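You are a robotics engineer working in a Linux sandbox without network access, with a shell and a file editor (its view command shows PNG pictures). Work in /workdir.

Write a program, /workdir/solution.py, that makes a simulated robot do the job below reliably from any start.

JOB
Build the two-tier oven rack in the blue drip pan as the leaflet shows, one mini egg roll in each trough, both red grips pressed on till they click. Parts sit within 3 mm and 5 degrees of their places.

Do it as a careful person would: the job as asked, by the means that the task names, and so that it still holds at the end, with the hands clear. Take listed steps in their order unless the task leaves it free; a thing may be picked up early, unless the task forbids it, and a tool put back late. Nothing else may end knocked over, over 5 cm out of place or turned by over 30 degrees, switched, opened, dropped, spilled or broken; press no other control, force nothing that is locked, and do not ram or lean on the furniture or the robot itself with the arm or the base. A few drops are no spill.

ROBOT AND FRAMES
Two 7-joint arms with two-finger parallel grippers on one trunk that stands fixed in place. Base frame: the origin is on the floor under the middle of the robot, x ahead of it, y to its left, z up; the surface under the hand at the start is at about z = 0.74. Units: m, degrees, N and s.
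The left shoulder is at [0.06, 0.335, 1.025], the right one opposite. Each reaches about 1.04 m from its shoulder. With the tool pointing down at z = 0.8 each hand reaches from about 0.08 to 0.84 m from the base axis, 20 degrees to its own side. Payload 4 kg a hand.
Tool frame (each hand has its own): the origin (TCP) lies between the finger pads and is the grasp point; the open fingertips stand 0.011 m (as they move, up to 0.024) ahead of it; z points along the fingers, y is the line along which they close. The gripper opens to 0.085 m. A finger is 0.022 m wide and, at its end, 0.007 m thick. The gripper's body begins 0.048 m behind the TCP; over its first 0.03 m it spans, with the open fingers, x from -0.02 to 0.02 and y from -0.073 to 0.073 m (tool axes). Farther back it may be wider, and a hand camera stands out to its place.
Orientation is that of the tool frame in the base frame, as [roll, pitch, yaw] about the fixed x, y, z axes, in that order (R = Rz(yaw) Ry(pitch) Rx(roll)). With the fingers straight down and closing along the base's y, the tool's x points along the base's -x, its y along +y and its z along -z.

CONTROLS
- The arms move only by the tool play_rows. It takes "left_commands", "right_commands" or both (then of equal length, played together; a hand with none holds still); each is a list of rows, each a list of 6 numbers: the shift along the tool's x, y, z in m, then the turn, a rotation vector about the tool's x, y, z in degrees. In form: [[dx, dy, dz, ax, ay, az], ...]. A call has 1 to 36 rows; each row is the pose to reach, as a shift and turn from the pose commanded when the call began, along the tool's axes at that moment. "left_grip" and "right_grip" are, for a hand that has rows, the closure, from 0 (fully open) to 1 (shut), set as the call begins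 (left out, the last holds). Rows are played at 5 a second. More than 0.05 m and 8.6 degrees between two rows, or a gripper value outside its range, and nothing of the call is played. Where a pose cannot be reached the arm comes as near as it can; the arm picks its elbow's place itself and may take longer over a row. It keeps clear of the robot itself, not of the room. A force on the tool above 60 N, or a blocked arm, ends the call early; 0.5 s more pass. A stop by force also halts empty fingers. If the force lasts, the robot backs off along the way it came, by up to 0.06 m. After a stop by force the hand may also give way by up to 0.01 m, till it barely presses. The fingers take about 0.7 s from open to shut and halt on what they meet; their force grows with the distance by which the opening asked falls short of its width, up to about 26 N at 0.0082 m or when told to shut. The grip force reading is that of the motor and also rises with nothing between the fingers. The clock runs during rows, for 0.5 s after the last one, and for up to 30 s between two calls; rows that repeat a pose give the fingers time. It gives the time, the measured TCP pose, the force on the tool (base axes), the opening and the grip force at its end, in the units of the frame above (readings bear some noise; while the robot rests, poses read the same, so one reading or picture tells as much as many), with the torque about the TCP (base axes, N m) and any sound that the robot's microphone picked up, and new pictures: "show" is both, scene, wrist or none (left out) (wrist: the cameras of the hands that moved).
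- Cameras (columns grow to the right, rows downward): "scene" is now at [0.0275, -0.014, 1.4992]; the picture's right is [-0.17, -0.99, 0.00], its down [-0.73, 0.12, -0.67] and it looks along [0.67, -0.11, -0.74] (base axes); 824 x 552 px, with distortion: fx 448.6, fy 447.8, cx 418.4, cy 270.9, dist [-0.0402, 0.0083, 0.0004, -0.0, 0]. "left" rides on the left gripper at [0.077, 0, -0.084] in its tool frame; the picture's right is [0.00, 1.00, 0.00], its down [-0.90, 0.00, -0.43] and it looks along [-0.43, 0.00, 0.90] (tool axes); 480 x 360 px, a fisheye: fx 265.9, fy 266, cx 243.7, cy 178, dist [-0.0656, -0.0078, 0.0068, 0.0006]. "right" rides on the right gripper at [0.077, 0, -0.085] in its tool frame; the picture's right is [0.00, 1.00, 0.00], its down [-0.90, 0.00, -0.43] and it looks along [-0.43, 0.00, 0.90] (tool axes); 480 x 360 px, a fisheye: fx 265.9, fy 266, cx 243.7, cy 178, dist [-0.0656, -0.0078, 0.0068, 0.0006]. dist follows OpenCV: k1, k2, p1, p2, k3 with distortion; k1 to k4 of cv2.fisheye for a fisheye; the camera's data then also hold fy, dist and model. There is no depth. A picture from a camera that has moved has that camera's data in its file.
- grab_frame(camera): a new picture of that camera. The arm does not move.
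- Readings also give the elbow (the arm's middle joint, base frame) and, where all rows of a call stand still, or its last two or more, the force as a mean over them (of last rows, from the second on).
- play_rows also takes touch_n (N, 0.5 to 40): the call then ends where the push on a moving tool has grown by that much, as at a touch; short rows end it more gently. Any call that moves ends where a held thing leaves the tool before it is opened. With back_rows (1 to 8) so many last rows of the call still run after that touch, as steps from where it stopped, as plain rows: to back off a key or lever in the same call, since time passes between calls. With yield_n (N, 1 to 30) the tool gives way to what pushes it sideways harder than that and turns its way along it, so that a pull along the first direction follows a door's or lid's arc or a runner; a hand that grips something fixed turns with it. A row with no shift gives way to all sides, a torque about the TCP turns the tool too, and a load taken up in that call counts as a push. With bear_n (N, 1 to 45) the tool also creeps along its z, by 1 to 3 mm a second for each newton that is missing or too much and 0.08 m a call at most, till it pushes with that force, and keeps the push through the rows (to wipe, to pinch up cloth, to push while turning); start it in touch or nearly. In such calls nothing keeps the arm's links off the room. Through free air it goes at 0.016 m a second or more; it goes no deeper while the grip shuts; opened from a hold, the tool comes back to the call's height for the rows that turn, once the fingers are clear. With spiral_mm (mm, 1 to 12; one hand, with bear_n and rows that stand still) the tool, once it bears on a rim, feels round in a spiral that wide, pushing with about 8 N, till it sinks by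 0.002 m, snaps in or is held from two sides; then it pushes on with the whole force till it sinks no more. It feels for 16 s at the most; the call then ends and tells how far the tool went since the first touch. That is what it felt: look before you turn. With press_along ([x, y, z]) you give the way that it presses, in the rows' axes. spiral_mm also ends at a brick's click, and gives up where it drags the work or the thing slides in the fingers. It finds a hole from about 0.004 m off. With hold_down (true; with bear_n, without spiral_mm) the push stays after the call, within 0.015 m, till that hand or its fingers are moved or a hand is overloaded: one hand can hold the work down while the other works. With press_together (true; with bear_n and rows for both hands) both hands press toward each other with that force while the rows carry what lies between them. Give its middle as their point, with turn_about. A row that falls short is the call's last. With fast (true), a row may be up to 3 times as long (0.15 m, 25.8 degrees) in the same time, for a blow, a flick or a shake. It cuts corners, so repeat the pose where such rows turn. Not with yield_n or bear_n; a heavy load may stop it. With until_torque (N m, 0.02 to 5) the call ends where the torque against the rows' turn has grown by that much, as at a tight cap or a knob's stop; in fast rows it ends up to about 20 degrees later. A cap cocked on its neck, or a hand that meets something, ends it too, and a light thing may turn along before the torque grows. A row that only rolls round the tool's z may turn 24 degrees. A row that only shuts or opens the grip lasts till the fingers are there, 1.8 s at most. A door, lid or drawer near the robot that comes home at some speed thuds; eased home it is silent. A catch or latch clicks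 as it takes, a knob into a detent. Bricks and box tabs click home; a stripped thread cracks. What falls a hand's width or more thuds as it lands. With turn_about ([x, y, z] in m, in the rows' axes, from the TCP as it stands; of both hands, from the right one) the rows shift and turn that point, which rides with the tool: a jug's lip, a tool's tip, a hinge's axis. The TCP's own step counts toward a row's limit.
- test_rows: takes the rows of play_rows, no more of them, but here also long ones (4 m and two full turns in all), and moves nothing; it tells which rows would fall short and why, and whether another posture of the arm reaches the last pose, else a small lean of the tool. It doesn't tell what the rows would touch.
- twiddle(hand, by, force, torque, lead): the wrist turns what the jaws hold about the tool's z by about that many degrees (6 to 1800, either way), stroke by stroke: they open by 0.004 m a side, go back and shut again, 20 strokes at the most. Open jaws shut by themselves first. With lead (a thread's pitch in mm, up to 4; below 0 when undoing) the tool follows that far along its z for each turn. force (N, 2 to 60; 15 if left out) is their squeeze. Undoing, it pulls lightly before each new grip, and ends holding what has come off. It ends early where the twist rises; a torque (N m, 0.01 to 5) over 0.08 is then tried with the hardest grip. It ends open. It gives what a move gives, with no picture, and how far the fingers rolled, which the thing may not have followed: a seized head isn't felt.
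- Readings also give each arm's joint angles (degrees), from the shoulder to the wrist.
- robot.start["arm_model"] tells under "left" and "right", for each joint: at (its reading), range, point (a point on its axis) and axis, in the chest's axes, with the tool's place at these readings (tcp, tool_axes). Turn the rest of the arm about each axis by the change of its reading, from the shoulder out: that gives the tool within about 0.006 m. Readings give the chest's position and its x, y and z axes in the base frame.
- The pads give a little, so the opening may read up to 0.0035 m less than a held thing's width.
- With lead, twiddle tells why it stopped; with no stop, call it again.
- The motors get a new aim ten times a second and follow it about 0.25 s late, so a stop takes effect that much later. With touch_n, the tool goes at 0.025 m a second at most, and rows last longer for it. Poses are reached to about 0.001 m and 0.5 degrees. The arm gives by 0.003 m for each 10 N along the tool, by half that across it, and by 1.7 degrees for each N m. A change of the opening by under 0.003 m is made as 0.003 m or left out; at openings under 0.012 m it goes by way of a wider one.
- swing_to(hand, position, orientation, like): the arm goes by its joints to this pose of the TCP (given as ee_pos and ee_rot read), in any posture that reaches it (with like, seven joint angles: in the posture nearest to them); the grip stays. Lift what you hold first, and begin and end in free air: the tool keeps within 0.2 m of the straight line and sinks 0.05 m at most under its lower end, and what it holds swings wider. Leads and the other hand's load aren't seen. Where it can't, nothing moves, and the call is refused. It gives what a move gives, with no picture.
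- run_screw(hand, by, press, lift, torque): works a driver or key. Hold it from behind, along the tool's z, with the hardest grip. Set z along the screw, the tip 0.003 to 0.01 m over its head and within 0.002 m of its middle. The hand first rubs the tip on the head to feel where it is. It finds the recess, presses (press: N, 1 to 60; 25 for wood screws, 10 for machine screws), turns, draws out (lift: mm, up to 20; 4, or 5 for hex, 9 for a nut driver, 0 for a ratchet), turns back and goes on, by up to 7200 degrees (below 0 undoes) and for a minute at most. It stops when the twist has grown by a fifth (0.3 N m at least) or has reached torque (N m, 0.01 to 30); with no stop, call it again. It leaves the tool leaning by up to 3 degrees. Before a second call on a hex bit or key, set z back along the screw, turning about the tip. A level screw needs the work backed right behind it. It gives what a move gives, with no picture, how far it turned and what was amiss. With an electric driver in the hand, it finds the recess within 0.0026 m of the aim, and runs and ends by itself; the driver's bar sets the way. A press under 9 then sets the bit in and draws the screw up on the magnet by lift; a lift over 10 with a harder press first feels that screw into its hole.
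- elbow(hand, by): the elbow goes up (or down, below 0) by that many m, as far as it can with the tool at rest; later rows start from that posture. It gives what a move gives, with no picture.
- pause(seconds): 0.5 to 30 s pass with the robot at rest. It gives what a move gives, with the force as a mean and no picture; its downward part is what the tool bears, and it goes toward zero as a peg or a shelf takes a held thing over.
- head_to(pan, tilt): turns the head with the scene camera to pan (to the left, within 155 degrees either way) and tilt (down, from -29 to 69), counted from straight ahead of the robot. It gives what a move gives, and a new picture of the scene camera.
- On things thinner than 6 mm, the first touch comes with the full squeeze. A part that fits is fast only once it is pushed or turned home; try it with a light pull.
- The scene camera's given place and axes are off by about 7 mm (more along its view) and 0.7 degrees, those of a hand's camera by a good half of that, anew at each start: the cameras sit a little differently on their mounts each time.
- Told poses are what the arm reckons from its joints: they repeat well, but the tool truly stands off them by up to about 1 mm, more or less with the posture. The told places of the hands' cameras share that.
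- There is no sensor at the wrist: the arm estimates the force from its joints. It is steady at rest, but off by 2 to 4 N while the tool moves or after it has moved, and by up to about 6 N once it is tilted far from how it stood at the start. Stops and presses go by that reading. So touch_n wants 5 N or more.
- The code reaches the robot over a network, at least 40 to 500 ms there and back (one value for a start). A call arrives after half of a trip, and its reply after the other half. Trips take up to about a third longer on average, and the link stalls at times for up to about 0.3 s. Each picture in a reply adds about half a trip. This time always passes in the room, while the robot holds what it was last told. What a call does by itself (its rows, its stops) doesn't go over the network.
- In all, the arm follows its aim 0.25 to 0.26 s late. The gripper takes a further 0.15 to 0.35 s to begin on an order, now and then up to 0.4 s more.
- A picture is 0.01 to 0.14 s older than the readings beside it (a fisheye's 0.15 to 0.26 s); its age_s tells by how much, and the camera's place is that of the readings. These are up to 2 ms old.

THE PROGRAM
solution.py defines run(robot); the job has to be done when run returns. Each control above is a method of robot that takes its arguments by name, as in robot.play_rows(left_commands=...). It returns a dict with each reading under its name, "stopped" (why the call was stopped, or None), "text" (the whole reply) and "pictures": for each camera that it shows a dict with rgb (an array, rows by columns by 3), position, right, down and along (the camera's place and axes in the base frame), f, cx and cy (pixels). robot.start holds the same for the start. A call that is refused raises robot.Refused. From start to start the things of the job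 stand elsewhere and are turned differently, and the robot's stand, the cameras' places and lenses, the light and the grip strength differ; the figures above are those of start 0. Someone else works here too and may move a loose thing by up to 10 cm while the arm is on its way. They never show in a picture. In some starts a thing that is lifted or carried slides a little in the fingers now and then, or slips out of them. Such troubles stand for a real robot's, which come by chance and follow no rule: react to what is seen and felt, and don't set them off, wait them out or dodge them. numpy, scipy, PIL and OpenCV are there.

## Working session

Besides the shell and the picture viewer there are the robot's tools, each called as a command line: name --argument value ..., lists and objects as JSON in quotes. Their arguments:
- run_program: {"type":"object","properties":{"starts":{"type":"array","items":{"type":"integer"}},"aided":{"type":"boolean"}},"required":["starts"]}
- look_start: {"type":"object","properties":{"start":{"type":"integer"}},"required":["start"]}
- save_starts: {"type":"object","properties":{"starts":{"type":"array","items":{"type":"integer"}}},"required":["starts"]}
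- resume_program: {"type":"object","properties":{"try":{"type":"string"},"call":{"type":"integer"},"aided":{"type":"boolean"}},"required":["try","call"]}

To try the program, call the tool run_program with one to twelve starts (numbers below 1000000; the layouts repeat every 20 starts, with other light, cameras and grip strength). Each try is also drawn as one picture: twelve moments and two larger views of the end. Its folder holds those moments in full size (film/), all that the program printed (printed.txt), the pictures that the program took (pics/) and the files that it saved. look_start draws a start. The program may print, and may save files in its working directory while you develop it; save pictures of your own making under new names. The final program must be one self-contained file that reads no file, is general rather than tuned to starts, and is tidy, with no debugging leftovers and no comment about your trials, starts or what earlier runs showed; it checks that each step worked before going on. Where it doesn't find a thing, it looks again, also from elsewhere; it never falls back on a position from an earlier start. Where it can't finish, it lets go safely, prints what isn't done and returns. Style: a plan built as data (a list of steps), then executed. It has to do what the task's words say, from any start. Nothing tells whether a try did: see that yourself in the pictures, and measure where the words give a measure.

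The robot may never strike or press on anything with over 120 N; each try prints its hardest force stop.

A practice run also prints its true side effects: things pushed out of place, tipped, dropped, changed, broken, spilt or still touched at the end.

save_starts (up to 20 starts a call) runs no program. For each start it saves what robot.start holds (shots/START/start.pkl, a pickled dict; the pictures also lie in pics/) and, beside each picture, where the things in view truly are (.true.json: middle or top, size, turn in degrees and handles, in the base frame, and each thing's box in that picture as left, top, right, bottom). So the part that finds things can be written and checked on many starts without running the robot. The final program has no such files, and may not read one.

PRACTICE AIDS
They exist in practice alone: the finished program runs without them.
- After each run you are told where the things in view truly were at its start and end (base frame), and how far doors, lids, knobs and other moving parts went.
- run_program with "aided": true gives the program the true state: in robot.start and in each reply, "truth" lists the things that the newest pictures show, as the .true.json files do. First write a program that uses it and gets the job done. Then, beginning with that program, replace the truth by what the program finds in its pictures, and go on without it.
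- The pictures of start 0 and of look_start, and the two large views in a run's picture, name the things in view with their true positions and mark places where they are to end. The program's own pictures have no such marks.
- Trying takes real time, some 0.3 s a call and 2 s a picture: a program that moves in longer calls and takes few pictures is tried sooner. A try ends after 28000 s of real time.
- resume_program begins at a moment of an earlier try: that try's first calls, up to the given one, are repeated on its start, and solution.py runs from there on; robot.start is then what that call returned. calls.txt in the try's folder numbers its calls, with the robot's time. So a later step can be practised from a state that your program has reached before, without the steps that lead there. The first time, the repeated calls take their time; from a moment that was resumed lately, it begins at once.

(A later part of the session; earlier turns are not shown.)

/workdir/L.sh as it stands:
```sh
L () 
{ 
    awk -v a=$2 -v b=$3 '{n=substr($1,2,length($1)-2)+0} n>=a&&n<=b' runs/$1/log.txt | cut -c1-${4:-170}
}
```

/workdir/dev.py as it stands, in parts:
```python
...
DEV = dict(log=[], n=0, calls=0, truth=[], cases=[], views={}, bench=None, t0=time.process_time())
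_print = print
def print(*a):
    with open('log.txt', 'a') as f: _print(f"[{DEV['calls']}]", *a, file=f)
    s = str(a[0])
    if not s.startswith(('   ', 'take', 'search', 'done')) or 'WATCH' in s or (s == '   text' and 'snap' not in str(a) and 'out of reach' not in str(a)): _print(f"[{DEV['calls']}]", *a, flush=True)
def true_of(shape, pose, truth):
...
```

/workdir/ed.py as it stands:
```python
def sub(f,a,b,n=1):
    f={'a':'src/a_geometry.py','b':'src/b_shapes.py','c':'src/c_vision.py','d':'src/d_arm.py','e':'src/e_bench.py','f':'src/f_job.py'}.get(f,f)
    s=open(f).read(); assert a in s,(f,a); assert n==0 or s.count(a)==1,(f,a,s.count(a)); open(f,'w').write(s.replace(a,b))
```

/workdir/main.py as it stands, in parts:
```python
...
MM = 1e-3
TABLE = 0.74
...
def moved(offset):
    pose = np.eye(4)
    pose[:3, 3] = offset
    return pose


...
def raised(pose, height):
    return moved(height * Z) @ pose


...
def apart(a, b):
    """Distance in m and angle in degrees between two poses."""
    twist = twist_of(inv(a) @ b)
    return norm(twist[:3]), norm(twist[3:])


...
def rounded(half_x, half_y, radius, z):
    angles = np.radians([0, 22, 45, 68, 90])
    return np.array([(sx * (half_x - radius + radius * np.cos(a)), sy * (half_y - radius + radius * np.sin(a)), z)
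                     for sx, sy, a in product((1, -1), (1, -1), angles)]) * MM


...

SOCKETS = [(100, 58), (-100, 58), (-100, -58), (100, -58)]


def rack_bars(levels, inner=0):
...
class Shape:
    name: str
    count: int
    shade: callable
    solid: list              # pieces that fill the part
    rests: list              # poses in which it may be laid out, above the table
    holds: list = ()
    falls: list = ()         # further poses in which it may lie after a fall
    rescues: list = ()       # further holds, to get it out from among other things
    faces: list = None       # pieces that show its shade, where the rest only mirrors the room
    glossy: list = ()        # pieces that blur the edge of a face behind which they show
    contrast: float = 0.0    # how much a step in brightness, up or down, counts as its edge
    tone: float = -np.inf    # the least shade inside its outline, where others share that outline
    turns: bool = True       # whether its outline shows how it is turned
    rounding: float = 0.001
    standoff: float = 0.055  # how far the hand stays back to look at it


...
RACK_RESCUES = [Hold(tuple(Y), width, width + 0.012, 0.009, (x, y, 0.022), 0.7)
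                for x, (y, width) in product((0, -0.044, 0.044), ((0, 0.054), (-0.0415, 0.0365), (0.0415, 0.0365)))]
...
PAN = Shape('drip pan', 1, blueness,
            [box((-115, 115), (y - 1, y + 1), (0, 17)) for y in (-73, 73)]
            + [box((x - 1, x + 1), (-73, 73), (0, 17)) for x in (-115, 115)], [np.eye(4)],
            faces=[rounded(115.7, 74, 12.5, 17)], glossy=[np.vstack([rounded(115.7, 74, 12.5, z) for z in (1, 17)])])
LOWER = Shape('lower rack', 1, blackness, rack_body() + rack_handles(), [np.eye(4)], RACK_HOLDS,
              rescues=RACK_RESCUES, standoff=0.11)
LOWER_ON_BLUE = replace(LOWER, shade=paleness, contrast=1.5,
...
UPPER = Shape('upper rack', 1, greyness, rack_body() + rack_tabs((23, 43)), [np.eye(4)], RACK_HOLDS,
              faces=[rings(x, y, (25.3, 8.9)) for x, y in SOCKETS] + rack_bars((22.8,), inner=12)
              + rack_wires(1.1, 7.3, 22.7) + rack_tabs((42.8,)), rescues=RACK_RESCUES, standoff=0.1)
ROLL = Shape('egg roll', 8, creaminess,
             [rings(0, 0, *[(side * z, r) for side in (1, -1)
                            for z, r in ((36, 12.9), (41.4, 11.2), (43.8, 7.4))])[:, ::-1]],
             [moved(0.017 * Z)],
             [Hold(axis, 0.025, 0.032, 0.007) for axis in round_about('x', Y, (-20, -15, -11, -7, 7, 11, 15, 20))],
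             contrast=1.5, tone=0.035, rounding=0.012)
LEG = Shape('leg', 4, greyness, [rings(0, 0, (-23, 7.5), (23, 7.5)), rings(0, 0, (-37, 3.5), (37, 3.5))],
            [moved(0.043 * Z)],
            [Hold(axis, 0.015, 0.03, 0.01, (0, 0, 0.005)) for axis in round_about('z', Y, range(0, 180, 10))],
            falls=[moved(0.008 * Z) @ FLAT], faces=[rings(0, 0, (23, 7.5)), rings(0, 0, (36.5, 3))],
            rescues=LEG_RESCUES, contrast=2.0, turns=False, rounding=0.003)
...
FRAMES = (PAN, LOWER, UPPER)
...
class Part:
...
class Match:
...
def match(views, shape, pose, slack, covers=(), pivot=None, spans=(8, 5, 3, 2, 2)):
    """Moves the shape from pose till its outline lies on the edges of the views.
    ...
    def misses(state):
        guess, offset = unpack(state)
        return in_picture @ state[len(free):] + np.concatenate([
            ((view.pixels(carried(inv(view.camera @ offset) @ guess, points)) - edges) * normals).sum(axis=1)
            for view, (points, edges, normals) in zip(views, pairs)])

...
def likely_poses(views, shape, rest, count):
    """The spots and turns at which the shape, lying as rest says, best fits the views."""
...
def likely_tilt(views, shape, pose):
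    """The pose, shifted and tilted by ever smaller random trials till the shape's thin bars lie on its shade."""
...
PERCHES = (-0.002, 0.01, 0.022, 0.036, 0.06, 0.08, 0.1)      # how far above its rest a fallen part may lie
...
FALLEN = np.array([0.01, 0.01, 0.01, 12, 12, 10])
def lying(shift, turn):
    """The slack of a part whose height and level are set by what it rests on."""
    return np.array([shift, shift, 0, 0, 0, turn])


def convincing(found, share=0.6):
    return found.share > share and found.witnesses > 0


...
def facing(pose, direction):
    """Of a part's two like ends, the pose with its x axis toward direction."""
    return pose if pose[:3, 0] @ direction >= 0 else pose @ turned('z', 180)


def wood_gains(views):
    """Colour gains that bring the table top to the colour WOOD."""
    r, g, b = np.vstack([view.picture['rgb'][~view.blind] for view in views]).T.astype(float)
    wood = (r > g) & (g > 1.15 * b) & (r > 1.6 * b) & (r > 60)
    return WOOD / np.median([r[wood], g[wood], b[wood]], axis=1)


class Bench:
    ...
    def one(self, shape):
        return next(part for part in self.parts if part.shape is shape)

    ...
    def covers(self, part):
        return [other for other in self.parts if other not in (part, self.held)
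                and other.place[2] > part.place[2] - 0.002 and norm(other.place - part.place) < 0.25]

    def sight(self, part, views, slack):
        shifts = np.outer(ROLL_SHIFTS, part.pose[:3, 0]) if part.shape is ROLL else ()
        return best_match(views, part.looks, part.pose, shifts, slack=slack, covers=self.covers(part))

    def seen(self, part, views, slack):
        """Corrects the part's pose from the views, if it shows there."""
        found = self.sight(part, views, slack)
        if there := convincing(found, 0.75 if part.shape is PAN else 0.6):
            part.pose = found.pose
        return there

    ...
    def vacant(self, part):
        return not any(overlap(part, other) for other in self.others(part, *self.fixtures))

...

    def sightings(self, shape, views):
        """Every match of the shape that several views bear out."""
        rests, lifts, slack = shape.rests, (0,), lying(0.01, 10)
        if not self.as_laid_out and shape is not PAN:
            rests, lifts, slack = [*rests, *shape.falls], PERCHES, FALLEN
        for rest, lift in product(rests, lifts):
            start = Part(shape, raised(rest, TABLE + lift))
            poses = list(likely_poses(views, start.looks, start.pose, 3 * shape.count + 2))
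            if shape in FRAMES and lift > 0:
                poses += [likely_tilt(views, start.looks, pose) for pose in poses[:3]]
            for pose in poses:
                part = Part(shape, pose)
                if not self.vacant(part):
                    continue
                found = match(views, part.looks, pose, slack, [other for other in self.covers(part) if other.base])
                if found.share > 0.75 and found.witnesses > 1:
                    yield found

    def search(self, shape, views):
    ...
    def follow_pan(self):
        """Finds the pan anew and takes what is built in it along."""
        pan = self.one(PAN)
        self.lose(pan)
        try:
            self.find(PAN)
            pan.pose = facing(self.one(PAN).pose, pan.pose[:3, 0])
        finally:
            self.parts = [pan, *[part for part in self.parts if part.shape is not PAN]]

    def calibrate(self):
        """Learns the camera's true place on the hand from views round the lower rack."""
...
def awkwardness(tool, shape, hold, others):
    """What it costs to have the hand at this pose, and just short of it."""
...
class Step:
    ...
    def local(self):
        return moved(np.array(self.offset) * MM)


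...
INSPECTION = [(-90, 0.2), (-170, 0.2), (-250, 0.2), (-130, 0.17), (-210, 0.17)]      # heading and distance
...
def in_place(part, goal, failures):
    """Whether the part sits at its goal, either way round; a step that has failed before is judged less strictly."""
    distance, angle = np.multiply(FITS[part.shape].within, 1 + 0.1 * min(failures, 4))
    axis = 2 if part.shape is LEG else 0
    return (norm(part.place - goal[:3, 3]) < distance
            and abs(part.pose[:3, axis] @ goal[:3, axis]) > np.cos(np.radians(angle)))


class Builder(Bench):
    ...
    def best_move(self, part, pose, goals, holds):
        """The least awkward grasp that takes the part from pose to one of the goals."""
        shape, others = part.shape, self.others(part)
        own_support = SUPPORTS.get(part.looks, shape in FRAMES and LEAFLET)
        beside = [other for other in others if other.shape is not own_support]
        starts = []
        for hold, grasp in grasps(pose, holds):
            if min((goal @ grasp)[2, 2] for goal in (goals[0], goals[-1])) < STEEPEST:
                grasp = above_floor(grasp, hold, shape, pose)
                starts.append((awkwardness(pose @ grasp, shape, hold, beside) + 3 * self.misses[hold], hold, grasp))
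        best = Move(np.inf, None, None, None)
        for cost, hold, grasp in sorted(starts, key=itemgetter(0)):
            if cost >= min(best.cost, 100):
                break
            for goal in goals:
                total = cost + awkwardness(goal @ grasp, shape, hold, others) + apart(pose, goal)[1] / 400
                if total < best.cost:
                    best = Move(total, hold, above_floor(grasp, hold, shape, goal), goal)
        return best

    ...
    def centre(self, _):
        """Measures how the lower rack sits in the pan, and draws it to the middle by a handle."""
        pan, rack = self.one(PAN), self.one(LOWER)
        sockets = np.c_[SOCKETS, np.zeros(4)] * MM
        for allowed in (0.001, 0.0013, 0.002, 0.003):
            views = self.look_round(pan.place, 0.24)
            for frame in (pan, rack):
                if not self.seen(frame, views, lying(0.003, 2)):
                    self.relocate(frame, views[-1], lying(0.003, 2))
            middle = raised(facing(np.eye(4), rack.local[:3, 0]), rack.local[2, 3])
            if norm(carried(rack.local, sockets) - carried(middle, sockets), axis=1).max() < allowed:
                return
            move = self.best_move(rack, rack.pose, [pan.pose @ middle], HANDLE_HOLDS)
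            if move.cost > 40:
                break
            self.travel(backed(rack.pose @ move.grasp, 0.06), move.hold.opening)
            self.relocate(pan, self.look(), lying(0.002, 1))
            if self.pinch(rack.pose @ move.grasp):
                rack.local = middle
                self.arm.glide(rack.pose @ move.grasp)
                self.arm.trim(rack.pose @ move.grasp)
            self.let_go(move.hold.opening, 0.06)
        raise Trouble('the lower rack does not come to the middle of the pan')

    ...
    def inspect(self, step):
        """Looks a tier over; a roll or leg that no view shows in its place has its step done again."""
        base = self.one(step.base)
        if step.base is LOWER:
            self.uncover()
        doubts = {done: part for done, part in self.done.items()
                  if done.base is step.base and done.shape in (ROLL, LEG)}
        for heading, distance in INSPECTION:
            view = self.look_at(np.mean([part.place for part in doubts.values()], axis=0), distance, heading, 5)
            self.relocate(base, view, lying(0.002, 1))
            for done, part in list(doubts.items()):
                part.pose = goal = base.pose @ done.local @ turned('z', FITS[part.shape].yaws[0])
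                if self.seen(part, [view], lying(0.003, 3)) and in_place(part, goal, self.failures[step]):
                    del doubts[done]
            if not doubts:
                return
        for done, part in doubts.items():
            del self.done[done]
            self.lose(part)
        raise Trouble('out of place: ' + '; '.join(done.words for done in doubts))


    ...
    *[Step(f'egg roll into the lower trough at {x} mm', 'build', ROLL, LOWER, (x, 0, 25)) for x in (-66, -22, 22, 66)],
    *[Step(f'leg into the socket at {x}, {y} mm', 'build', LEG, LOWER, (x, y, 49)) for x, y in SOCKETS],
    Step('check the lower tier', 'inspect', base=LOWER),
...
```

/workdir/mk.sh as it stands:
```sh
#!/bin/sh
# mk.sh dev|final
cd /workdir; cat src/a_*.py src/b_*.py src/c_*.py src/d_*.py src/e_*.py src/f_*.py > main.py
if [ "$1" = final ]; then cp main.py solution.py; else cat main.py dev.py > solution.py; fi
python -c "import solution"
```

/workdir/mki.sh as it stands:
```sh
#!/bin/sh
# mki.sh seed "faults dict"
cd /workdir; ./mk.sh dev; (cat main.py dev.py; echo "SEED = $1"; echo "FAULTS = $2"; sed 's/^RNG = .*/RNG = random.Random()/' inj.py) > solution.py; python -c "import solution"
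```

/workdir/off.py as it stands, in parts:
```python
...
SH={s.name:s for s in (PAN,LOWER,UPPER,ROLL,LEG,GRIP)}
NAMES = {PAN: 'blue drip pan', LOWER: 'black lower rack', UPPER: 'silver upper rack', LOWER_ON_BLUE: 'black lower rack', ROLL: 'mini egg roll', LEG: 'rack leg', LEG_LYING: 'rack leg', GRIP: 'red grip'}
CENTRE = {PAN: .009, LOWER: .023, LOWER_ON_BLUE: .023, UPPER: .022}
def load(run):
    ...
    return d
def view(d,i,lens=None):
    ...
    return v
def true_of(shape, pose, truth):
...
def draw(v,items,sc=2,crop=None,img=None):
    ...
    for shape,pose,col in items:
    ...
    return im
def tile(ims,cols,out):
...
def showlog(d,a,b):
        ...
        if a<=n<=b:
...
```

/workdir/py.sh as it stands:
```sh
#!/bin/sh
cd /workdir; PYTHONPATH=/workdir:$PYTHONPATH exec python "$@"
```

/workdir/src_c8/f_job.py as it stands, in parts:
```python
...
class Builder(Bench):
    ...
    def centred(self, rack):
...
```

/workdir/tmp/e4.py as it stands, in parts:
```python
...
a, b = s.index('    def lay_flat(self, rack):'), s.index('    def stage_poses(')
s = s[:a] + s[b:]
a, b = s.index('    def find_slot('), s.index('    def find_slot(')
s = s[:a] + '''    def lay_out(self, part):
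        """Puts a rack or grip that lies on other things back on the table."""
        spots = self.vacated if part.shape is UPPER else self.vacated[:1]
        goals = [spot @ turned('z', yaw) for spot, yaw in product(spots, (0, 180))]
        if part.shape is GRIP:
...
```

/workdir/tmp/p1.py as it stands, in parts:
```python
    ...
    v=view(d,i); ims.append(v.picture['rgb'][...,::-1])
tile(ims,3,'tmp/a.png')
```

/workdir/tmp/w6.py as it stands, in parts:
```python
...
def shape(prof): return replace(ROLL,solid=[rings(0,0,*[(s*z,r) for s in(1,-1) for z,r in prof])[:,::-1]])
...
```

```bash
cd /workdir && source L.sh; grep -n "^\[[0-9]*\] take leg\|took gap" runs/053_start61/log.txt | tail -n 32 | cut -c1-150 | grep -v "^$" | awk '{$1=$1};1' | cut -d: -f2- | cut -c1-140; L 053_start61 560 615 130 | grep -v "load\|SLID"
```

```text
[149] took gap 14.9 F 29.9 [-1.7, 37.1, -27.6, 102.3, 22.9, 46.2, -123.8]
[173] take leg cost 3.5 [ 0.51 -0.22 0.85 38.97 22.5 -240. ] -> [ 0.55 -0.43 0.77 -45. -0. -270. ]
[181] take leg cost 0.0 [ 0.49 -0.16 0.8 0. 0. -266.8 ] -> [ 0.67 -0.29 0.81 0. 0. -268.66]
[188] took gap 14.9 F 29.8 [6.2, 37.2, -23.0, 100.2, 18.8, 46.4, -125.0]
[196] take leg cost 0.2 [ 0.48 -0.12 0.8 4. -3. -126.8 ] -> [ 0.7 -0.09 0.81 3.3 -3.76 -138.76]
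[203] took gap 14.9 F 29.3 [-9.0, 47.6, -55.6, 101.8, 48.4, 52.1, -13.6]
[252] take leg cost 1.3 [ 0.46 -0.2 0.78 -0.81 -0.81 -134.89] -> [ 0.48 -0.49 0.76 28.37 -16.38 -120. ]
[262] take leg cost 0.1 [ 0.48 -0.08 0.8 1.97 -4.6 -156.8 ] -> [ 0.7 -0.09 0.81 1.81 -4.66 -158.76]
[269] took gap 14.9 F 29.7 [15.3, 37.6, -23.7, 99.7, 22.7, 42.4, -27.2]
[287] take leg cost 35.6 [ 0.76 -0.25 0.76 -10.16 -33.96 -186.24] -> [ 0.48 -0.49 0.76 27.22 -15.71 -120. ]
[296] take leg cost 2.0 [ 0.47 -0.19 0.78 2.64 -4.4 -136.13] -> [ 0.49 -0.48 0.76 32.7 -18.88 -120. ]
[303] took gap 74.0 F 30.0 [-1.6, 36.2, -27.6, 111.2, 27.7, 33.8, 0.8]
[310] take leg cost 3.8 [ 0.51 -0.49 0.77 17.5 30.31 -30. ] -> [ 0.58 -0.06 0.81 -42.13 -35.35 -50. ]
[331] take leg cost 0.1 [ 0.5 -0.46 0.76 4.43 -2.32 -117.45] -> [ 0.5 -0.47 0.76 -5.12 2.95 -120. ]
[338] took gap 74.0 F 29.2 [-44.5, 45.8, -37.7, 102.9, 32.4, 41.8, 53.7]
[344] take leg cost 3.8 [ 0.51 -0.49 0.77 17.5 30.31 -30. ] -> [ 0.58 -0.06 0.81 -42.13 -35.35 -50. ]
[352] took gap 14.9 F 29.3 [-39.9, 74.3, -54.6, 54.0, 36.3, 102.7, 147.5]
[386] take leg cost 29.7 [ 0.73 -0.12 0.77 46.42 -15.53 -137.94] -> [ 0.47 -0.53 0.77 50.96 -7.36 -130.91]
[394] take leg cost 37.1 [ 0.77 -0.25 0.76 -9.27 -34.22 -184.74] -> [ 0.48 -0.49 0.76 27.22 -15.71 -120. ]
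[421] take leg cost 0.6 [ 0.57 -0.41 0.77 -1.24 0.41 -198.49] -> [ 0.49 -0.48 0.77 9.15 -4.15 -209.91]
[429] took gap 14.9 F 29.7 [-10.0, 43.5, -3.2, 90.9, 5.4, 46.0, -14.3]
[435] take leg cost 3.8 [ 0.51 -0.49 0.77 17.5 30.31 -30. ] -> [ 0.58 -0.06 0.81 -42.13 -35.35 -50. ]
[443] took gap 14.9 F 29.3 [-38.8, 72.2, -48.7, 54.4, 31.8, 100.8, 150.1]
[455] take leg cost 32.9 [ 0.74 -0.1 0.77 6.07 -8.58 -126.67] -> [ 0.47 -0.51 0.77 9.95 -5.74 -120. ]
[499] take leg cost 32.1 [ 0.74 -0.11 0.77 12.8 -8.02 -129.01] -> [ 0.47 -0.51 0.77 13.34 -7.7 -120. ]
[506] took gap 7.9 F 30.0 [10.6, 61.6, -7.9, 52.5, -4.3, 55.2, 39.3]
[512] take leg cost 3.5 [ 0.48 -0.5 0.77 38.97 -22.5 -120. ] -> [ 0.56 -0.25 0.82 -44.26 8.13 -100.42]
[519] took gap 14.9 F 29.6 [-68.2, 55.2, -30.8, 100.0, -25.1, 46.2, 126.7]
[542] take leg cost 0.0 [ 0.48 -0.5 0.76 0.34 -0.17 -26.75] -> [ 0.5 -0.48 0.76 1.95 3.37 -30. ]
[550] took gap 74.0 F 29.7 [-44.0, 44.7, -33.3, 102.1, 33.9, 43.2, 146.2]
[556] take leg cost 3.5 [ 0.48 -0.5 0.77 38.97 -22.5 -120. ] -> [ 0.56 -0.25 0.82 -44.26 8.13 -100.42]
[563] took gap 14.9 F 29.7 [-72.4, 58.5, -39.1, 98.7, -14.0, 45.8, 118.3]
[560]    fit leg  0.69/1 moved 0.7 0.5 (1.3 -2.2 1.0|-87.2 t90)
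[560]    unmoved True
[563]    took gap 14.9 F 29.7 [-72.4, 58.5, -39.1, 98.7, -14.0, 45.8, 118.3]
[565]    fit drip pan  1.00/1 moved 1.1 0.1 (-0.6 -0.4 0.0|0.3 t0)
[565]    fit lower rack  0.56/1 moved 1.1 0.7 (2.3 -2.6 0.0|-1.0 t0)
[567]    fit lower rack  0.58/1 moved 3.1 0.5 (-0.1 -2.8 0.0|-0.8 t0)
[575] search drip pan 1 missing 0 cpu 244
[584] leg into the socket at 100, -58 mm: the lower rack is not where it was
[587]    fit drip pan  0.99/1 moved 0.7 0.1 (-0.7 -0.7 0.0|0.2 t0)
[587]    fit lower rack  0.55/1 moved 1.8 0.5 (2.0 -2.4 0.0|-0.9 t0)
[589]    fit lower rack  0.62/1 moved 3.2 0.5 (-0.4 -3.8 0.0|-0.9 t0)
[593]    lowered short 16.6 [1.3, -0.6, -3.1] [31.1, 59.5, 6.2, 66.6, 28.9, 85.2, 41.6]
[596]    lowered short -3.6 [0.4, 0.1, -4.0] [31.4, 60.5, 6.0, 65.6, 29.0, 85.2, 41.5]
[597] GAUGED slide 0.0
[600]    lowered short 16.7 [0.4, -1.2, -2.1] [31.2, 59.2, 5.9, 67.3, 29.2, 84.8, 41.5]
[601]    text ['the right tool went since the first touch: [-0.0062, 0.0004, -0.0035]']
[603]    fit drip pan  1.00/1 moved 0.3 0.3 (-1.0 -0.8 0.0|0.5 t0)
[603]    fit lower rack  0.83/1 moved 3.7 1.4 (-1.0 -1.2 0.0|-0.2 t0)
[605]    lowered short -0.7 [0.7, 0.4, 1.2] [31.2, 60.9, 5.4, 67.2, 30.1, 83.3, 41.2]
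[609]    fit drip pan  1.00/1 moved 0.3 0.3 (-0.7 -0.8 0.0|0.2 t0)
[609]    fit lower rack  0.91/1 moved 0.3 0.1 (-0.4 -0.4 0.0|-0.4 t0)
[609]    fit leg  0.64/1 moved 2.3 0.0 (-0.9 2.6 -0.0|0.0 t180)
[609] done: leg into the socket at 100, -58 mm
[611]    fit drip pan  0.98/1 moved 0.9 0.1 (-1.1 0.0 0.0|0.1 t0)
[611]    fit lower rack  0.84/1 moved 0.8 0.2 (-0.7 -0.3 0.0|-0.3 t0)
[611]    fit egg roll  0.97/1 moved 0.7 0.1 (-1.0 -0.9 0.0|-0.2 t11)
[611]    fit egg roll  0.66/1 moved 1.1 0.5 (-24.1 2.8 0.0|0.3 t11)
[611]    fit egg roll  0.73/1 moved 5.5 0.0 (-11.5 0.8 0.0|-0.2 t11)
[611]    fit egg roll  0.74/1 moved 1.4 0.2 (-10.2 0.6 0.0|-0.5 t11)
[611]    fit egg roll  0.75/1 moved 1.8 0.1 (5.1 -1.9 0.0|-0.4 t11)
[611]    fit egg roll  0.75/1 moved 3.2 0.1 (11.6 -2.9 0.0|-0.4 t11)
[611]    fit egg roll  0.74/1 moved 6.6 0.1 (16.1 -3.6 0.0|-0.2 t11)
[611]    fit egg roll  0.99/1 moved 1.0 0.2 (-0.8 -0.5 0.0|-0.1 t11)
[611]    fit egg roll  1.00/1 moved 0.8 0.4 (-0.5 -0.7 0.0|0.2 t12)
[611]    fit egg roll  1.00/1 moved 0.5 0.1 (-0.9 -0.8 0.0|-0.2 t11)
[611]    fit leg  0.00/0 moved 0.0 0.0 (-1.6 -1.4 0.0|0.0 t0)
[611]    fit leg  0.11/0 moved 3.9 0.0 (20.9 9.2 18.0|0.0 t91)
[611]    fit leg  0.00/0 moved 0.0 0.0 (-0.8 -0.3 0.0|0.0 t180)
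[611]    fit leg  1.00/1 moved 0.2 0.0 (-1.2 0.5 0.0|0.0 t180)
[613]    fit drip pan  1.00/1 moved 0.5 0.1 (-1.0 -0.5 0.0|0.2 t0)
[613]    fit lower rack  0.86/1 moved 0.4 0.1 (-0.7 -0.4 0.0|-0.3 t0)
[613]    fit leg  0.96/1 moved 1.3 0.0 (-0.9 -0.5 0.0|0.0 t0)
[613]    fit leg  0.63/1 moved 5.0 0.0 (23.3 5.1 18.0|0.0 t91)
[613]    fit leg  0.96/1 moved 1.1 0.0 (0.3 -0.7 0.0|0.0 t180)
[613] done: check the lower tier
[614] VERDICT CHECK lower rack 2.2/2.2/0 egg roll 0.9/3.1/0 leg 32.6/32.5/0
[614] cpu 251 views 203
```

```bash
cd /workdir && source L.sh; L 053_start61 455 466 130 | grep -v "load"; ./py.sh - <<'E'
from off import *
d=load('053_start61'); showlog(d,459,464)
d=load('053_start62'); showlog(d,482,487); print(); showlog(d,576,584)
E
L 053_start62 476 488 130 | grep -v "load"; L 053_start62 566 584 130 | grep -v "load\|fit"
```

```text
[455] done: leg into the socket at -100, -58 mm
[455] take leg cost 32.9 [   0.74   -0.1     0.77    6.07   -8.58 -126.67] -> [   0.47   -0.51    0.77    9.95   -5.74 -120.  ]
[458]    fit leg  0.89/1 moved 1.7 1.0 (-0.5 -0.9 -2.0|-24.7 t90)
[461]    fit leg  0.89/1 moved 0.1 0.3 (-0.7 -0.9 -2.0|-24.9 t90)
[461]    unmoved True
[464]    text ['stopped in row 5 (right hand): the held thing left the tool; the commanded pose is now the measured one']
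[464] leg into the socket at 100, -58 mm: stopped in row 5 (right hand): the held thing left the tool; the commanded pose is now t
[465] SLID leg (0.1 0.5 26.5|0.0 t90) in tool [  4.96   1.46 -26.03]
[465] leg into the socket at 100, -58 mm: the leg has slipped out of the hand
459 t1093.9 5 {'touch_n': 14} [ 733.1 -102.9  800.3] [   6.3   -8.4 -127.6] F [2.0, -0.7, -0.4] gap 13.7 0.0 
460 t1094.9 2 {} [ 734.4 -104.4  802. ] [   5.6   -8.8 -127.5] F [1.9, -0.8, -1.3] gap 13.7 0.1 
461 t1095.7 1 {'show': 'wrist'} [ 734.5 -104.4  802.2] [   5.6   -8.8 -127.5] F [1.9, -0.8, -1.4] gap 13.7 0.0 
462 t1098.0 8 {'touch_n': 8} [ 740.  -100.4  767.4] [   5.6   -8.8 -127.5] F [3.5, 0.0, -0.3] gap 13.7 0.1 
463 t1099.1 1 {'right_grip': 1.0} [ 740.  -100.5  767.5] [   5.6   -8.8 -127.5] F [3.5, 0.0, -0.2] gap 7.9 29.4 
464 t1100.6 7 {} [ 739.9 -101.5  795.8] [   5.6   -8.8 -127.5] F [2.7, -0.1, -2.5] gap 0.0 24.0 stopped in row 5 (right hand): the held 
482 t1331.3 1 {'show': 'wrist'} [ 403.9 -440.7  820.3] [  -0.5    5.4 -196.9] F [1.6, -0.7, 1.6] gap 29.9 0.3 
483 t1333.3 6 {'touch_n': 14} [ 401.2 -439.8  800.3] [  -0.5    5.4 -197.9] F [0.9, -1.1, 0.9] gap 29.9 0.1 
484 t1334.2 1 {'show': 'wrist'} [ 401.4 -439.8  800.5] [  -0.4    5.4 -197.9] F [1.0, -1.2, 0.9] gap 29.9 0.0 
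485 t1336.5 8 {'touch_n': 8} [ 397.7 -440.   765.8] [  -0.3    5.5 -197.9] F [2.0, -0.6, 0.5] gap 29.9 0.1 
486 t1337.8 1 {'right_grip': 1.0} [ 397.8 -440.   765.9] [  -0.4    5.4 -197.9] F [2.3, -0.8, 0.5] gap 14.7 38.2 
487 t1339.7 7 {} [ 398.5 -440.8  800.8] [  -0.4    5.4 -197.9] F [0.3, 0.8, -0.2] gap 0.0 30.5 stopped in row 7 (right hand): the held 

576 t1649.8 25 {} [408.2 -97.6 861.5] [-32.  -31.4 -45.4] F [-1.8, -2.9, 0.1] gap 14.7 37.8 
577 t1650.7 1 {'show': 'wrist'} [408.3 -97.8 861.6] [-31.9 -31.4 -45.3] F [-2.0, -2.9, -0.5] gap 14.7 37.9 
578 t1651.9 2 {} [409.3 -97.8 846. ] [-32.1 -31.9 -45. ] F [-1.3, -2.9, 0.7] gap 14.7 37.8 
579 t1655.7 17 {'touch_n': 8} [409.2 -97.3 820.9] [-31.9 -32.1 -45. ] F [0.8, -2.3, 1.7] gap 14.7 38.3 stopped in row 16 (right hand): the forc
580 t1657.1 5 {'touch_n': 8} [409.4 -97.6 820.8] [-32.1 -31.9 -45. ] F [0.1, -3.0, 0.9] gap 14.7 37.9 stopped in row 4 (right hand): the force
581 t1658.4 1 {'right_grip': 0.742} [410.1 -97.8 821. ] [-31.8 -31.5 -44.9] F [1.1, -2.8, 0.5] gap 21.6 0.0 
582 t1659.6 3 {} [383.5 -70.8 860.4] [-31.8 -31.5 -44.9] F [1.3, -2.7, 0.7] gap 21.6 0.0 
583 t1660.4 1 {'show': 'wrist'} [383.6 -71.  860.2] [-31.9 -31.5 -44.9] F [1.2, -2.9, 0.5] gap 21.6 0.0 
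584 t1665.8 22 {} [ 366.5   67.6 1000.2] [ 10.2  -0.  -90.1] F [1.6, -1.4, -0.9] gap 21.6 0.0 
[480] search leg 1 missing 1 cpu 290
[480] take leg cost 0.1 [   0.4    -0.44    0.77   -0.58    5.41 -197.16] -> [   0.36   -0.51    0.77    2.27    3.93 -210.  ]
[482]    fit leg  0.78/1 moved 1.1 1.0 (-0.7 1.2 -2.5|-13.2 t90)
[484]    fit leg  0.77/1 moved 0.3 0.6 (-1.0 1.2 -2.5|-12.6 t90)
[484]    unmoved True
[487]    text ['stopped in row 7 (right hand): the held thing left the tool; the commanded pose is now the measured one']
[487] leg into the socket at -100, -58 mm: stopped in row 7 (right hand): the held thing left the tool; the commanded pose is now 
[488] SLID leg (0.3 0.2 32.4|0.0 t90) in tool [ -2.64   0.9  -32.24]
[488] leg into the socket at -100, -58 mm: the leg has slipped out of the hand
[567] take leg cost 3.5 [  0.34  -0.52   0.77  22.5   38.97 -30.  ] -> [  0.41  -0.1    0.82 -32.   -31.64 -45.33]
[572]    unmoved True
[575]    took gap 14.7 F 37.6 [-46.5, 60.3, -26.9, 81.5, 17.8, 89.1, 164.5]
[577] SLID leg (-0.2 0.4 2.3|0.0 t178) in tool [-1.32  0.19 -1.92]
[580]    lowered short 3.6 [0.1, -3.0, 0.9] [69.6, 45.2, 9.3, 109.5, 47.7, 52.9, 34.1]
[583]    WATCH rack leg [0.37, -0.172, 0.748] -149.0 90
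[583]    WATCH rack leg [0.44, -0.107, 0.793] -153.0 0
[583]    WATCH rack leg [0.554, -0.125, 0.793] 100.0 180
[583]    WATCH mini egg roll [0.484, -0.194, 0.769] -9.0 12
[583]    WATCH mini egg roll [0.492, -0.15, 0.769] -9.0 11
[583] done: leg into the socket at -100, -58 mm
```

```bash
cd /workdir && ./py.sh - <<'E'
from off import *
d=load('053_start62')
last={}
for i in d['views']:
    if 400<i<620:
        T=d['views'][i]['truth']; s=[(t['name'][:9],tuple(t['centre'][:2]),t['yaw']) for t in T if t['name'] in('blue drip pan',)]
        if s and s!=last: print(i,s); last=s
ids=[i for i in d['views'] if i in (577,583,585,587)]+[i for i in d['views'] if 795<i<803][:2]
ims=[]
for i in ids:
    v=view(d,i); im=draw(v,[(Part(SH[n],p).looks,p,(0,255,0)) for n,p,_,h in v.rec['parts'] if n in('leg','lower rack')],1); cv2.putText(im,str(i),(5,25),0,.8,(0,255,255),2); ims.append(cv2.resize(im,None,fx=1.3,fy=1.3))
tile(ims,3,'tmp/a.png')
E
source L.sh; L 053_start62 577 587 130 | grep -v "load"
```

```text
402 [('blue drip', (0.472, -0.217), -93.0)]
577 [('blue drip', (0.475, -0.217), -95.0)]
583 [('blue drip', (0.481, -0.216), -97.0)]
[577] SLID leg (-0.2 0.4 2.3|0.0 t178) in tool [-1.32  0.19 -1.92]
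[577]    fit drip pan  0.50/0 moved 1.2 0.2 (-2.8 1.1 0.0|1.3 t0)
[577]    fit lower rack  0.62/1 moved 1.9 0.3 (-2.1 0.2 0.0|0.9 t0)
[580]    lowered short 3.6 [0.1, -3.0, 0.9] [69.6, 45.2, 9.3, 109.5, 47.7, 52.9, 34.1]
[583]    WATCH rack leg [0.37, -0.172, 0.748] -149.0 90
[583]    WATCH rack leg [0.44, -0.107, 0.793] -153.0 0
[583]    WATCH rack leg [0.554, -0.125, 0.793] 100.0 180
[583]    WATCH mini egg roll [0.484, -0.194, 0.769] -9.0 12
[583]    WATCH mini egg roll [0.492, -0.15, 0.769] -9.0 11
[583]    fit drip pan  0.17/0 moved 1.3 0.3 (-8.9 1.0 0.0|3.8 t0)
[583]    fit lower rack  0.64/1 moved 2.3 0.1 (-6.2 0.6 0.0|3.8 t0)
[583]    fit leg  0.74/1 moved 2.7 0.0 (-18.6 -3.1 -0.0|0.0 t0)
[583] done: leg into the socket at -100, -58 mm
```

View /workdir/tmp/a.png

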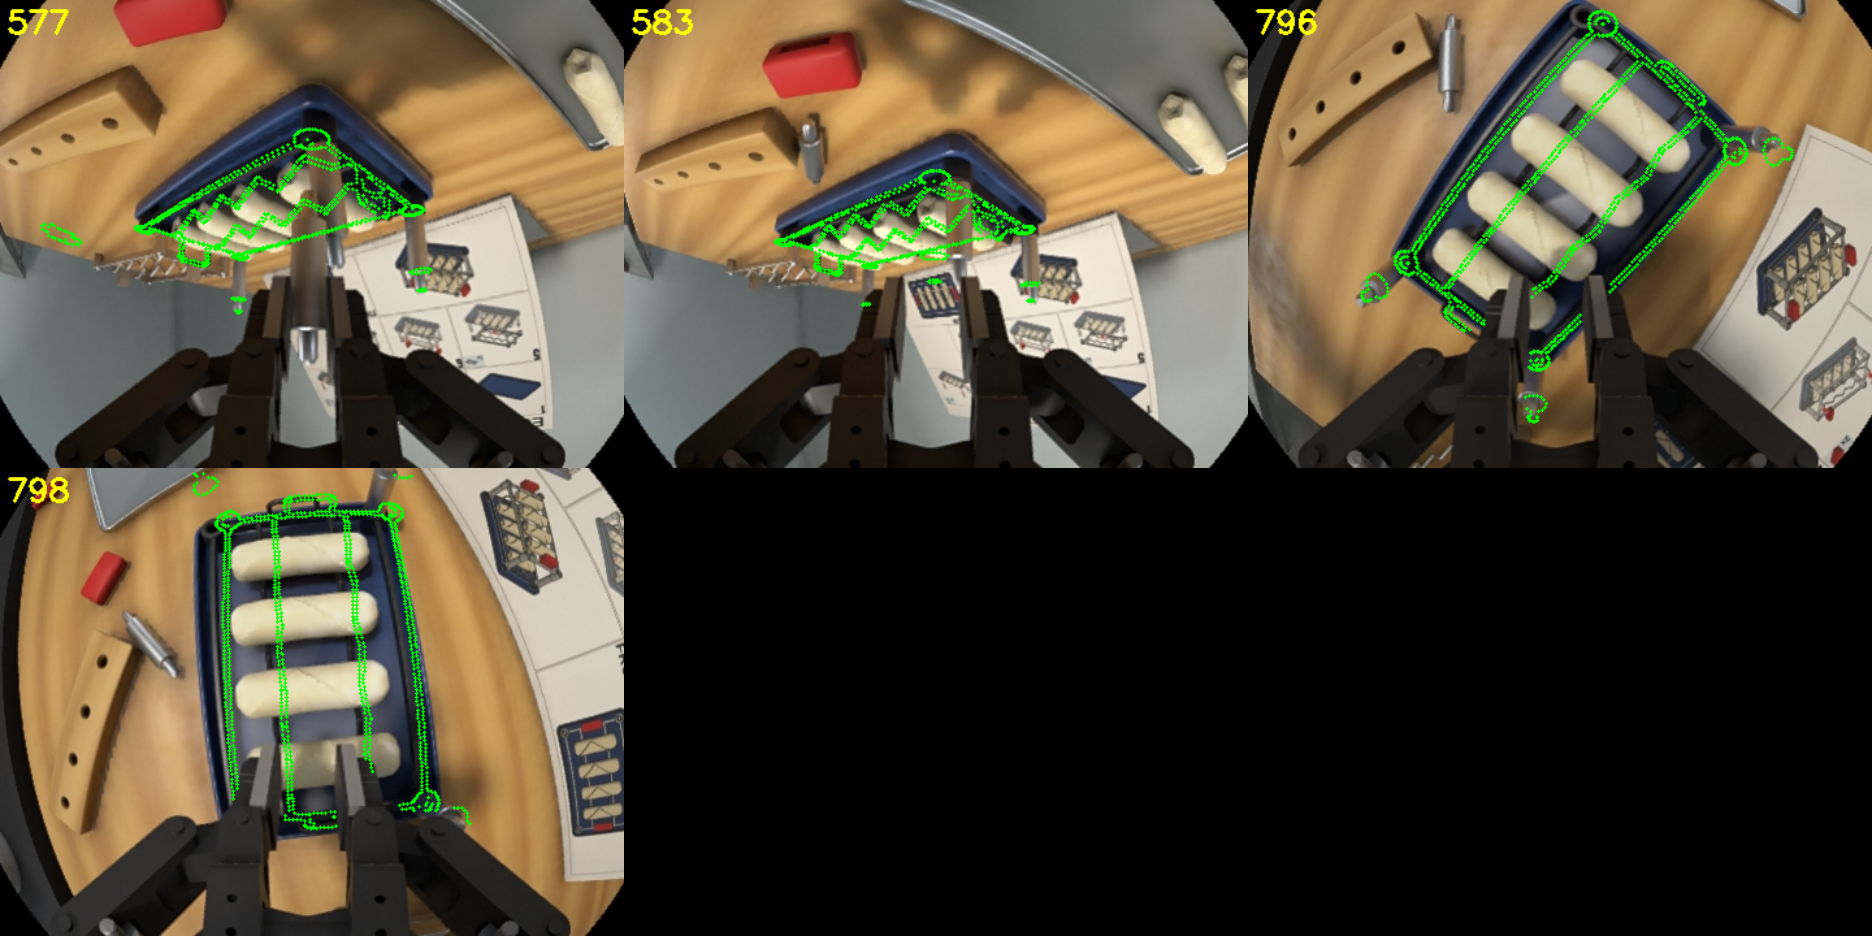

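```bash
cd /workdir && ./py.sh - <<'E'
from off import *
d=load('053_start62')
last={}
for i in d['views']:
    if i<420:
        T=d['views'][i]['truth']; s=[(t['name'][:9],tuple(t['centre'][:2]),t['yaw']) for t in T if t['name'] in('blue drip pan',)]
        if s and s!=last: print(i,s); last=s
E
source L.sh; L 053_start62 130 460 150 | grep -v "load\|fit\|SLID\|unmoved\|search\|took"
```

```text
5 [('blue drip', (0.465, -0.221), -90.0)]
335 [('blue drip', (0.466, -0.221), -91.0)]
341 [('blue drip', (0.472, -0.217), -93.0)]
[145] done: egg roll into the lower trough at 66 mm
[145] take leg cost 0.8 [   0.27   -0.27    0.8   -13.51   14.75 -137.52] -> [   0.52   -0.32    0.81  -18.77    6.9  -110.2 ]
[157] INJECT drop leg 0.11 [ 264.88 -268.16  852.04] from base [-200.57  -46.67  108.04]
[157] leg into the socket at 100, 58 mm: injected drop
[158] leg into the socket at 100, 58 mm: the leg has slipped out of the hand
[175] take leg cost 0.4 [   0.29   -0.24    0.8   -11.9     9.13 -127.52] -> [   0.52   -0.32    0.81  -12.96    7.54 -120.2 ]
[186]    lowered short 0.0 [0.1, -1.3, 7.4] [-25.5, 67.4, -72.3, 89.8, 66.9, 88.9, 2.5]
[190] done: leg into the socket at 100, 58 mm
[190] take leg cost 0.4 [   0.31   -0.4     0.77   -4.76   14.31 -167.6 ] -> [   0.36   -0.51    0.77   -0.     15.97 -180.  ]
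[201]    lowered short -0.7 [1.3, 0.3, 5.2] [-62.1, 62.6, -63.6, 109.2, 59.5, 72.2, -30.5]
[203] take leg cost 3.9 [   0.34   -0.51    0.77   -0.     35.   -180.  ] -> [   0.51   -0.1     0.81  -47.82  -27.18 -240.39]
[217] INJECT drop leg 0.61 [ 342.13 -203.72  879.65] from base [-123.28   17.6   135.65]
[217] leg into the socket at -100, 58 mm: injected drop
[218] leg into the socket at -100, 58 mm: the leg has slipped out of the hand
[236] take leg cost 1.5 [  0.27  -0.41   0.77   4.03  20.63 -29.78] -> [  0.32  -0.51   0.77  18.79  13.44 -28.15]
[251]    lowered short -0.9 [-0.4, 0.4, 4.3] [-81.8, 90.2, -93.7, 107.8, 66.4, 96.8, 123.6]
[254] take leg cost 3.5 [  0.34  -0.52   0.77  22.5   38.97 -30.  ] -> [  0.51  -0.11   0.82 -34.67 -28.69 -50.39]
[266]    lowered short 0.5 [1.9, -3.3, 6.1] [31.2, 56.3, -34.0, 94.1, 72.4, 80.8, 29.0]
[270] done: leg into the socket at -100, 58 mm
[270] take leg cost 0.1 [   0.31   -0.21    0.8    -1.91    4.62 -157.52] -> [   0.41   -0.12    0.81   -1.64    4.73 -160.91]
[282] INJECT drop leg 0.78 [ 414.18 -120.49  883.62] from base [-51.68 102.53 139.62]
[282] leg into the socket at -100, -58 mm: injected drop
[283] leg into the socket at -100, -58 mm: the leg has slipped out of the hand
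[318]    swung [-19.5, 18.4, -31.8, 92.3, 10.0, 72.0, 46.0]
[326] take leg cost 0.0 [   0.33   -0.18    0.8    -0.      0.   -127.52] -> [   0.41   -0.12    0.81   -0.      0.   -130.91]
[338]    lowered short 0.0 [0.6, -2.3, 1.6] [25.9, 33.3, -7.3, 111.7, 7.5, 35.3, 9.5]
[341]    WATCH rack leg [0.378, -0.111, 0.754] 121.0 107
[341]    WATCH rack leg [0.423, -0.111, 0.793] -144.0 0
[341]    WATCH rack leg [0.539, -0.122, 0.793] 103.0 180
[341]    WATCH mini egg roll [0.473, -0.194, 0.769] -5.0 12
[341]    WATCH mini egg roll [0.479, -0.151, 0.769] -5.0 12
[343] leg into the socket at -100, -58 mm: the leg is not where it was
[382]    swung [-18.6, 18.3, -30.6, 92.4, 9.8, 71.9, 46.2]
[384] take leg cost 1.3 [   0.38   -0.11    0.78  -10.64   -4.66 -181.51] -> [   0.33   -0.51    0.77    9.91    9.41 -179.18]
[396]    lowered short -1.5 [2.1, 0.1, 3.0] [-57.2, 43.3, -30.3, 115.6, 25.4, 42.4, 10.9]
[398] take leg cost 3.9 [   0.34   -0.51    0.77   -0.     35.   -180.  ] -> [   0.41   -0.1     0.81  -39.11  -38.67 -225.33]
[408]    text ['heard: thud']
[410] INJECT drop leg 0.29 [ 337.83 -418.94  832.71] from base [-133.2  -203.29   88.71]
[410] leg into the socket at -100, -58 mm: injected drop
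[411] leg into the socket at -100, -58 mm: the leg has slipped out of the hand
```

```bash
cd /workdir && cat > tmp/t2.py <<'E'
from off import *
import collections
rows=[];legs=[]
for f in sorted(glob.glob('runs/04[5-9]*/dev.pkl')+glob.glob('runs/05*/dev.pkl')):
    d=pickle.load(open(f,'rb'))
    for c in d['cases']:
        if len(c['views'])!=1 or c['pivot'] is not None: continue
        T=d['views'][c['views'][0]]['truth']
        if not T: continue
        pose,share,w=c['out']
        if c['shape'] in('lower rack','upper rack') and c['pose'][2,3]>TABLE+.002 and abs(c['slack'][0]-.002)<1e-9:
            S=SH[c['shape']]; a,b=true_of(S,c['pose'],T),true_of(S,pose,T)
            if a and norm(a[0])<6 and w: rows.append((S is UPPER,share,norm(a[0][:2]),norm(b[0][:2]),abs(a[1]),abs(b[1])))
        if c['shape']=='leg' and abs(c['pose'][2,3]-.793)<.002 and abs(c['slack'][0]-.003)<1e-9 and w:
            a=true_of(LEG,c['pose'],T)
            if a: legs.append((norm(a[0])<6,share,apart(c['pose'],pose)[0]*1e3))
rows=np.array(rows); legs=np.array(legs)
for up in(0,1):
  for lo,hi in((0,.5),(.5,.6),(.6,.65),(.65,.7),(.7,.75),(.75,.8),(.8,.9),(.9,1.1)):
    r=rows[(rows[:,0]==up)&(rows[:,1]>=lo)&(rows[:,1]<hi)]
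    if len(r): print('upper' if up else 'lower',lo,len(r),'before %.1f after %.1f max after %.1f'%(r[:,2].mean(),r[:,3].mean(),r[:,3].max()),'yaw %.1f %.1f'%(r[:,4].mean(),r[:,5].mean()))
for t in(1,0):
    r=legs[legs[:,0]==t]; print('leg there' if t else 'leg absent',len(r),np.histogram(r[:,1],[0,.5,.6,.7,.75,.8,.85,.9,1.1])[0])
E
./py.sh tmp/t2.py
```

```text
lower 0.5 3 before 4.7 after 3.2 max after 3.5 yaw 0.3 0.9
lower 0.6 3 before 4.1 after 2.9 max after 3.8 yaw 0.9 0.9
lower 0.65 1 before 0.8 after 0.9 max after 0.9 yaw 0.2 0.7
lower 0.7 1 before 0.9 after 1.9 max after 1.9 yaw 0.3 1.3
lower 0.75 12 before 0.9 after 1.1 max after 3.6 yaw 0.3 0.4
lower 0.8 162 before 0.9 after 0.8 max after 2.6 yaw 0.4 0.3
lower 0.9 363 before 0.7 after 0.7 max after 2.2 yaw 0.3 0.3
upper 0.7 9 before 1.3 after 1.1 max after 2.9 yaw 0.3 0.3
upper 0.75 33 before 0.8 after 0.8 max after 2.3 yaw 0.4 0.3
upper 0.8 179 before 0.9 after 0.7 max after 2.2 yaw 0.4 0.4
upper 0.9 27 before 1.0 after 0.7 max after 1.9 yaw 0.3 0.3
leg there 248 [  0   1   4   7   9  16  29 182]
leg absent 4 [1 0 2 1 0 0 0 0]
```

```bash
cd /workdir && cat > tmp/e2.py <<'E'
from ed import sub
sub('b', """    turns: bool = True       # whether its outline shows how it is turned
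""", """    turns: bool = True       # whether its outline shows how it is turned
    proof: float = 0.6       # the share of its outline that has to show as edges
""")
sub('b', """            faces=[rounded(115.7, 74, 12.5, 17)], glossy=[np.vstack([rounded(115.7, 74, 12.5, z) for z in (1, 17)])])""",
"""            faces=[rounded(115.7, 74, 12.5, 17)], glossy=[np.vstack([rounded(115.7, 74, 12.5, z) for z in (1, 17)])],
            proof=0.75)""")
sub('b', "rescues=RACK_RESCUES, standoff=0.11)", "rescues=RACK_RESCUES, proof=0.7, standoff=0.11)")
sub('b', """SOCKETS = [(100, 58), (-100, 58), (-100, -58), (100, -58)]
""", """SOCKETS = [(100, 58), (-100, 58), (-100, -58), (100, -58)]
LEG_PLACES = [(x, y, 49) for x, y in SOCKETS]
""")
sub('e', """    def seen(self, part, views, slack):
        \"\"\"Corrects the part's pose from the views, if it shows there.\"\"\"
        found = self.sight(part, views, slack)
        if there := convincing(found, 0.75 if part.shape is PAN else 0.6):
""", """    def seen(self, part, views, slack, proof=0):
        \"\"\"Corrects the part's pose from the views, if it shows there.\"\"\"
        found = self.sight(part, views, slack)
        if there := convincing(found, max(proof, part.shape.proof)):
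""")
sub('e', """    def sightings(self, shape, views):
        \"\"\"Every match of the shape that several views bear out.\"\"\"
        rests, lifts, slack = shape.rests, (0,), lying(0.01, 10)
        if not self.as_laid_out and shape is not PAN:
            rests, lifts, slack = [*rests, *shape.falls], PERCHES, FALLEN
        for rest, lift in product(rests, lifts):
            start = Part(shape, raised(rest, TABLE + lift))
            poses = list(likely_poses(views, start.looks, start.pose, 3 * shape.count + 2))
            if shape in FRAMES and lift > 0:
                poses += [likely_tilt(views, start.looks, pose) for pose in poses[:3]]
            for pose in poses:
                part = Part(shape, pose)
                if not self.vacant(part):
                    continue
                found = match(views, part.looks, pose, slack, [other for other in self.covers(part) if other.base])
                if found.share > 0.75 and found.witnesses > 1:
                    yield found
""", """    def candidates(self, shape, views, fallen):
        \"\"\"Poses at which a part of this shape may be.\"\"\"
        for rest, lift in product([*shape.rests, *shape.falls], PERCHES) if fallen else product(shape.rests, (0,)):
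            start = Part(shape, raised(rest, TABLE + lift))
            poses = list(likely_poses(views, start.looks, start.pose, 3 * shape.count + 2))
            yield from poses
            if shape in FRAMES and lift > 0:
                yield from (likely_tilt(views, start.looks, pose) for pose in poses[:3])
        if fallen and shape is LEG:
            yield from (self.one(LOWER).pose @ moved(place) for place in np.multiply(LEG_PLACES, MM))

    def sightings(self, shape, views):
        \"\"\"Every match of the shape that several views bear out.\"\"\"
        fallen = not self.as_laid_out and shape is not PAN
        for pose in self.candidates(shape, views, fallen):
            part = Part(shape, pose)
            if self.vacant(part):
                built = [other for other in self.covers(part) if other.base]
                found = match(views, part.looks, pose, FALLEN if fallen else lying(0.01, 10), built)
                if found.share > 0.75 and found.witnesses > 1:
                    yield found
""")
sub('e', """            pan.pose = facing(self.one(PAN).pose, pan.pose[:3, 0])
""", """            pan.pose = facing(self.one(PAN).pose, pan.pose[:3, 0])
            for part in self.parts:
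                if part.base is pan:
                    part.local = centred(part.local)
""")
sub('e', """def wood_gains(views):""", """def centred(local):
    \"\"\"A rack's pose on its base, set square and in the middle.\"\"\"
    return raised(facing(np.eye(4), local[:3, 0]), local[2, 3])


def wood_gains(views):""")
sub('f', """            middle = raised(facing(np.eye(4), rack.local[:3, 0]), rack.local[2, 3])
""", """            middle = centred(rack.local)
""")
sub('f', """                starts.append((awkwardness(pose @ grasp, shape, hold, beside) + 3 * self.misses[hold], hold, grasp))
""", """                reluctance = 3 * self.misses[hold] + (hold in shape.rescues)
                starts.append((awkwardness(pose @ grasp, shape, hold, beside) + reluctance, hold, grasp))
""")
sub('f', """        for heading, distance in INSPECTION:
""", """        failures = self.failures[step]
        for heading, distance in INSPECTION:
""")
sub('f', """                if self.seen(part, [view], lying(0.003, 3)) and in_place(part, goal, self.failures[step]):
""", """                if self.seen(part, [view], lying(0.003, 3), 0.8 - 0.05 * failures) and in_place(part, goal, failures):
""")
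sub('f', "LEG, LOWER, (x, y, 49)) for x, y in SOCKETS],", "LEG, LOWER, (x, y, z)) for x, y, z in LEG_PLACES],")
E
./py.sh tmp/e2.py && cat >> tmp/t2.py <<'E'
rolls=[]
for f in sorted(glob.glob('runs/04[5-9]*/dev.pkl')+glob.glob('runs/05*/dev.pkl')):
    d=pickle.load(open(f,'rb')); best={}
    for c in d['cases']:
        if len(c['views'])==1 and c['shape']=='egg roll' and abs(c['slack'][0]-.003)<1e-9 and c['out'][2]:
            a=true_of(ROLL,c['pose'],d['views'][c['views'][0]]['truth'])
            if a and norm(a[0])<4: rolls.append(c['out'][1])
print('rolls',np.histogram(rolls,[0,.5,.6,.7,.75,.8,.85,.9,1.1])[0])
E
./py.sh tmp/t2.py | tail -1
```

```text
rolls [  0   0   1   6   7  24  41 354]
```

```bash
cd /workdir && sed -i "s/if not s.startswith(('   ', 'take', 'search', 'done')) or 'WATCH' in s or (s == '   text' and 'snap' not in str(a) and 'out of reach' not in str(a)):/if not s.startswith(('   ', 'take', 'search', 'done', *QUIET)) and not any(q in str(a) for q in QUIET) or not QUIET and ('WATCH' in s or (s == '   text' and 'snap' not in str(a) and 'out of reach' not in str(a))):/" dev.py && sed -i 's/^_print = print/_print = print; QUIET = ()/' dev.py && echo "QUIET = ('SLID', 'injected drop', 'slipped out')" >> inj.py && ./mki.sh 1 "{**{('leg',k):(.05,.95) for k in (1,3,5)}, 'stop':12}"
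```

```text
(no output)
```

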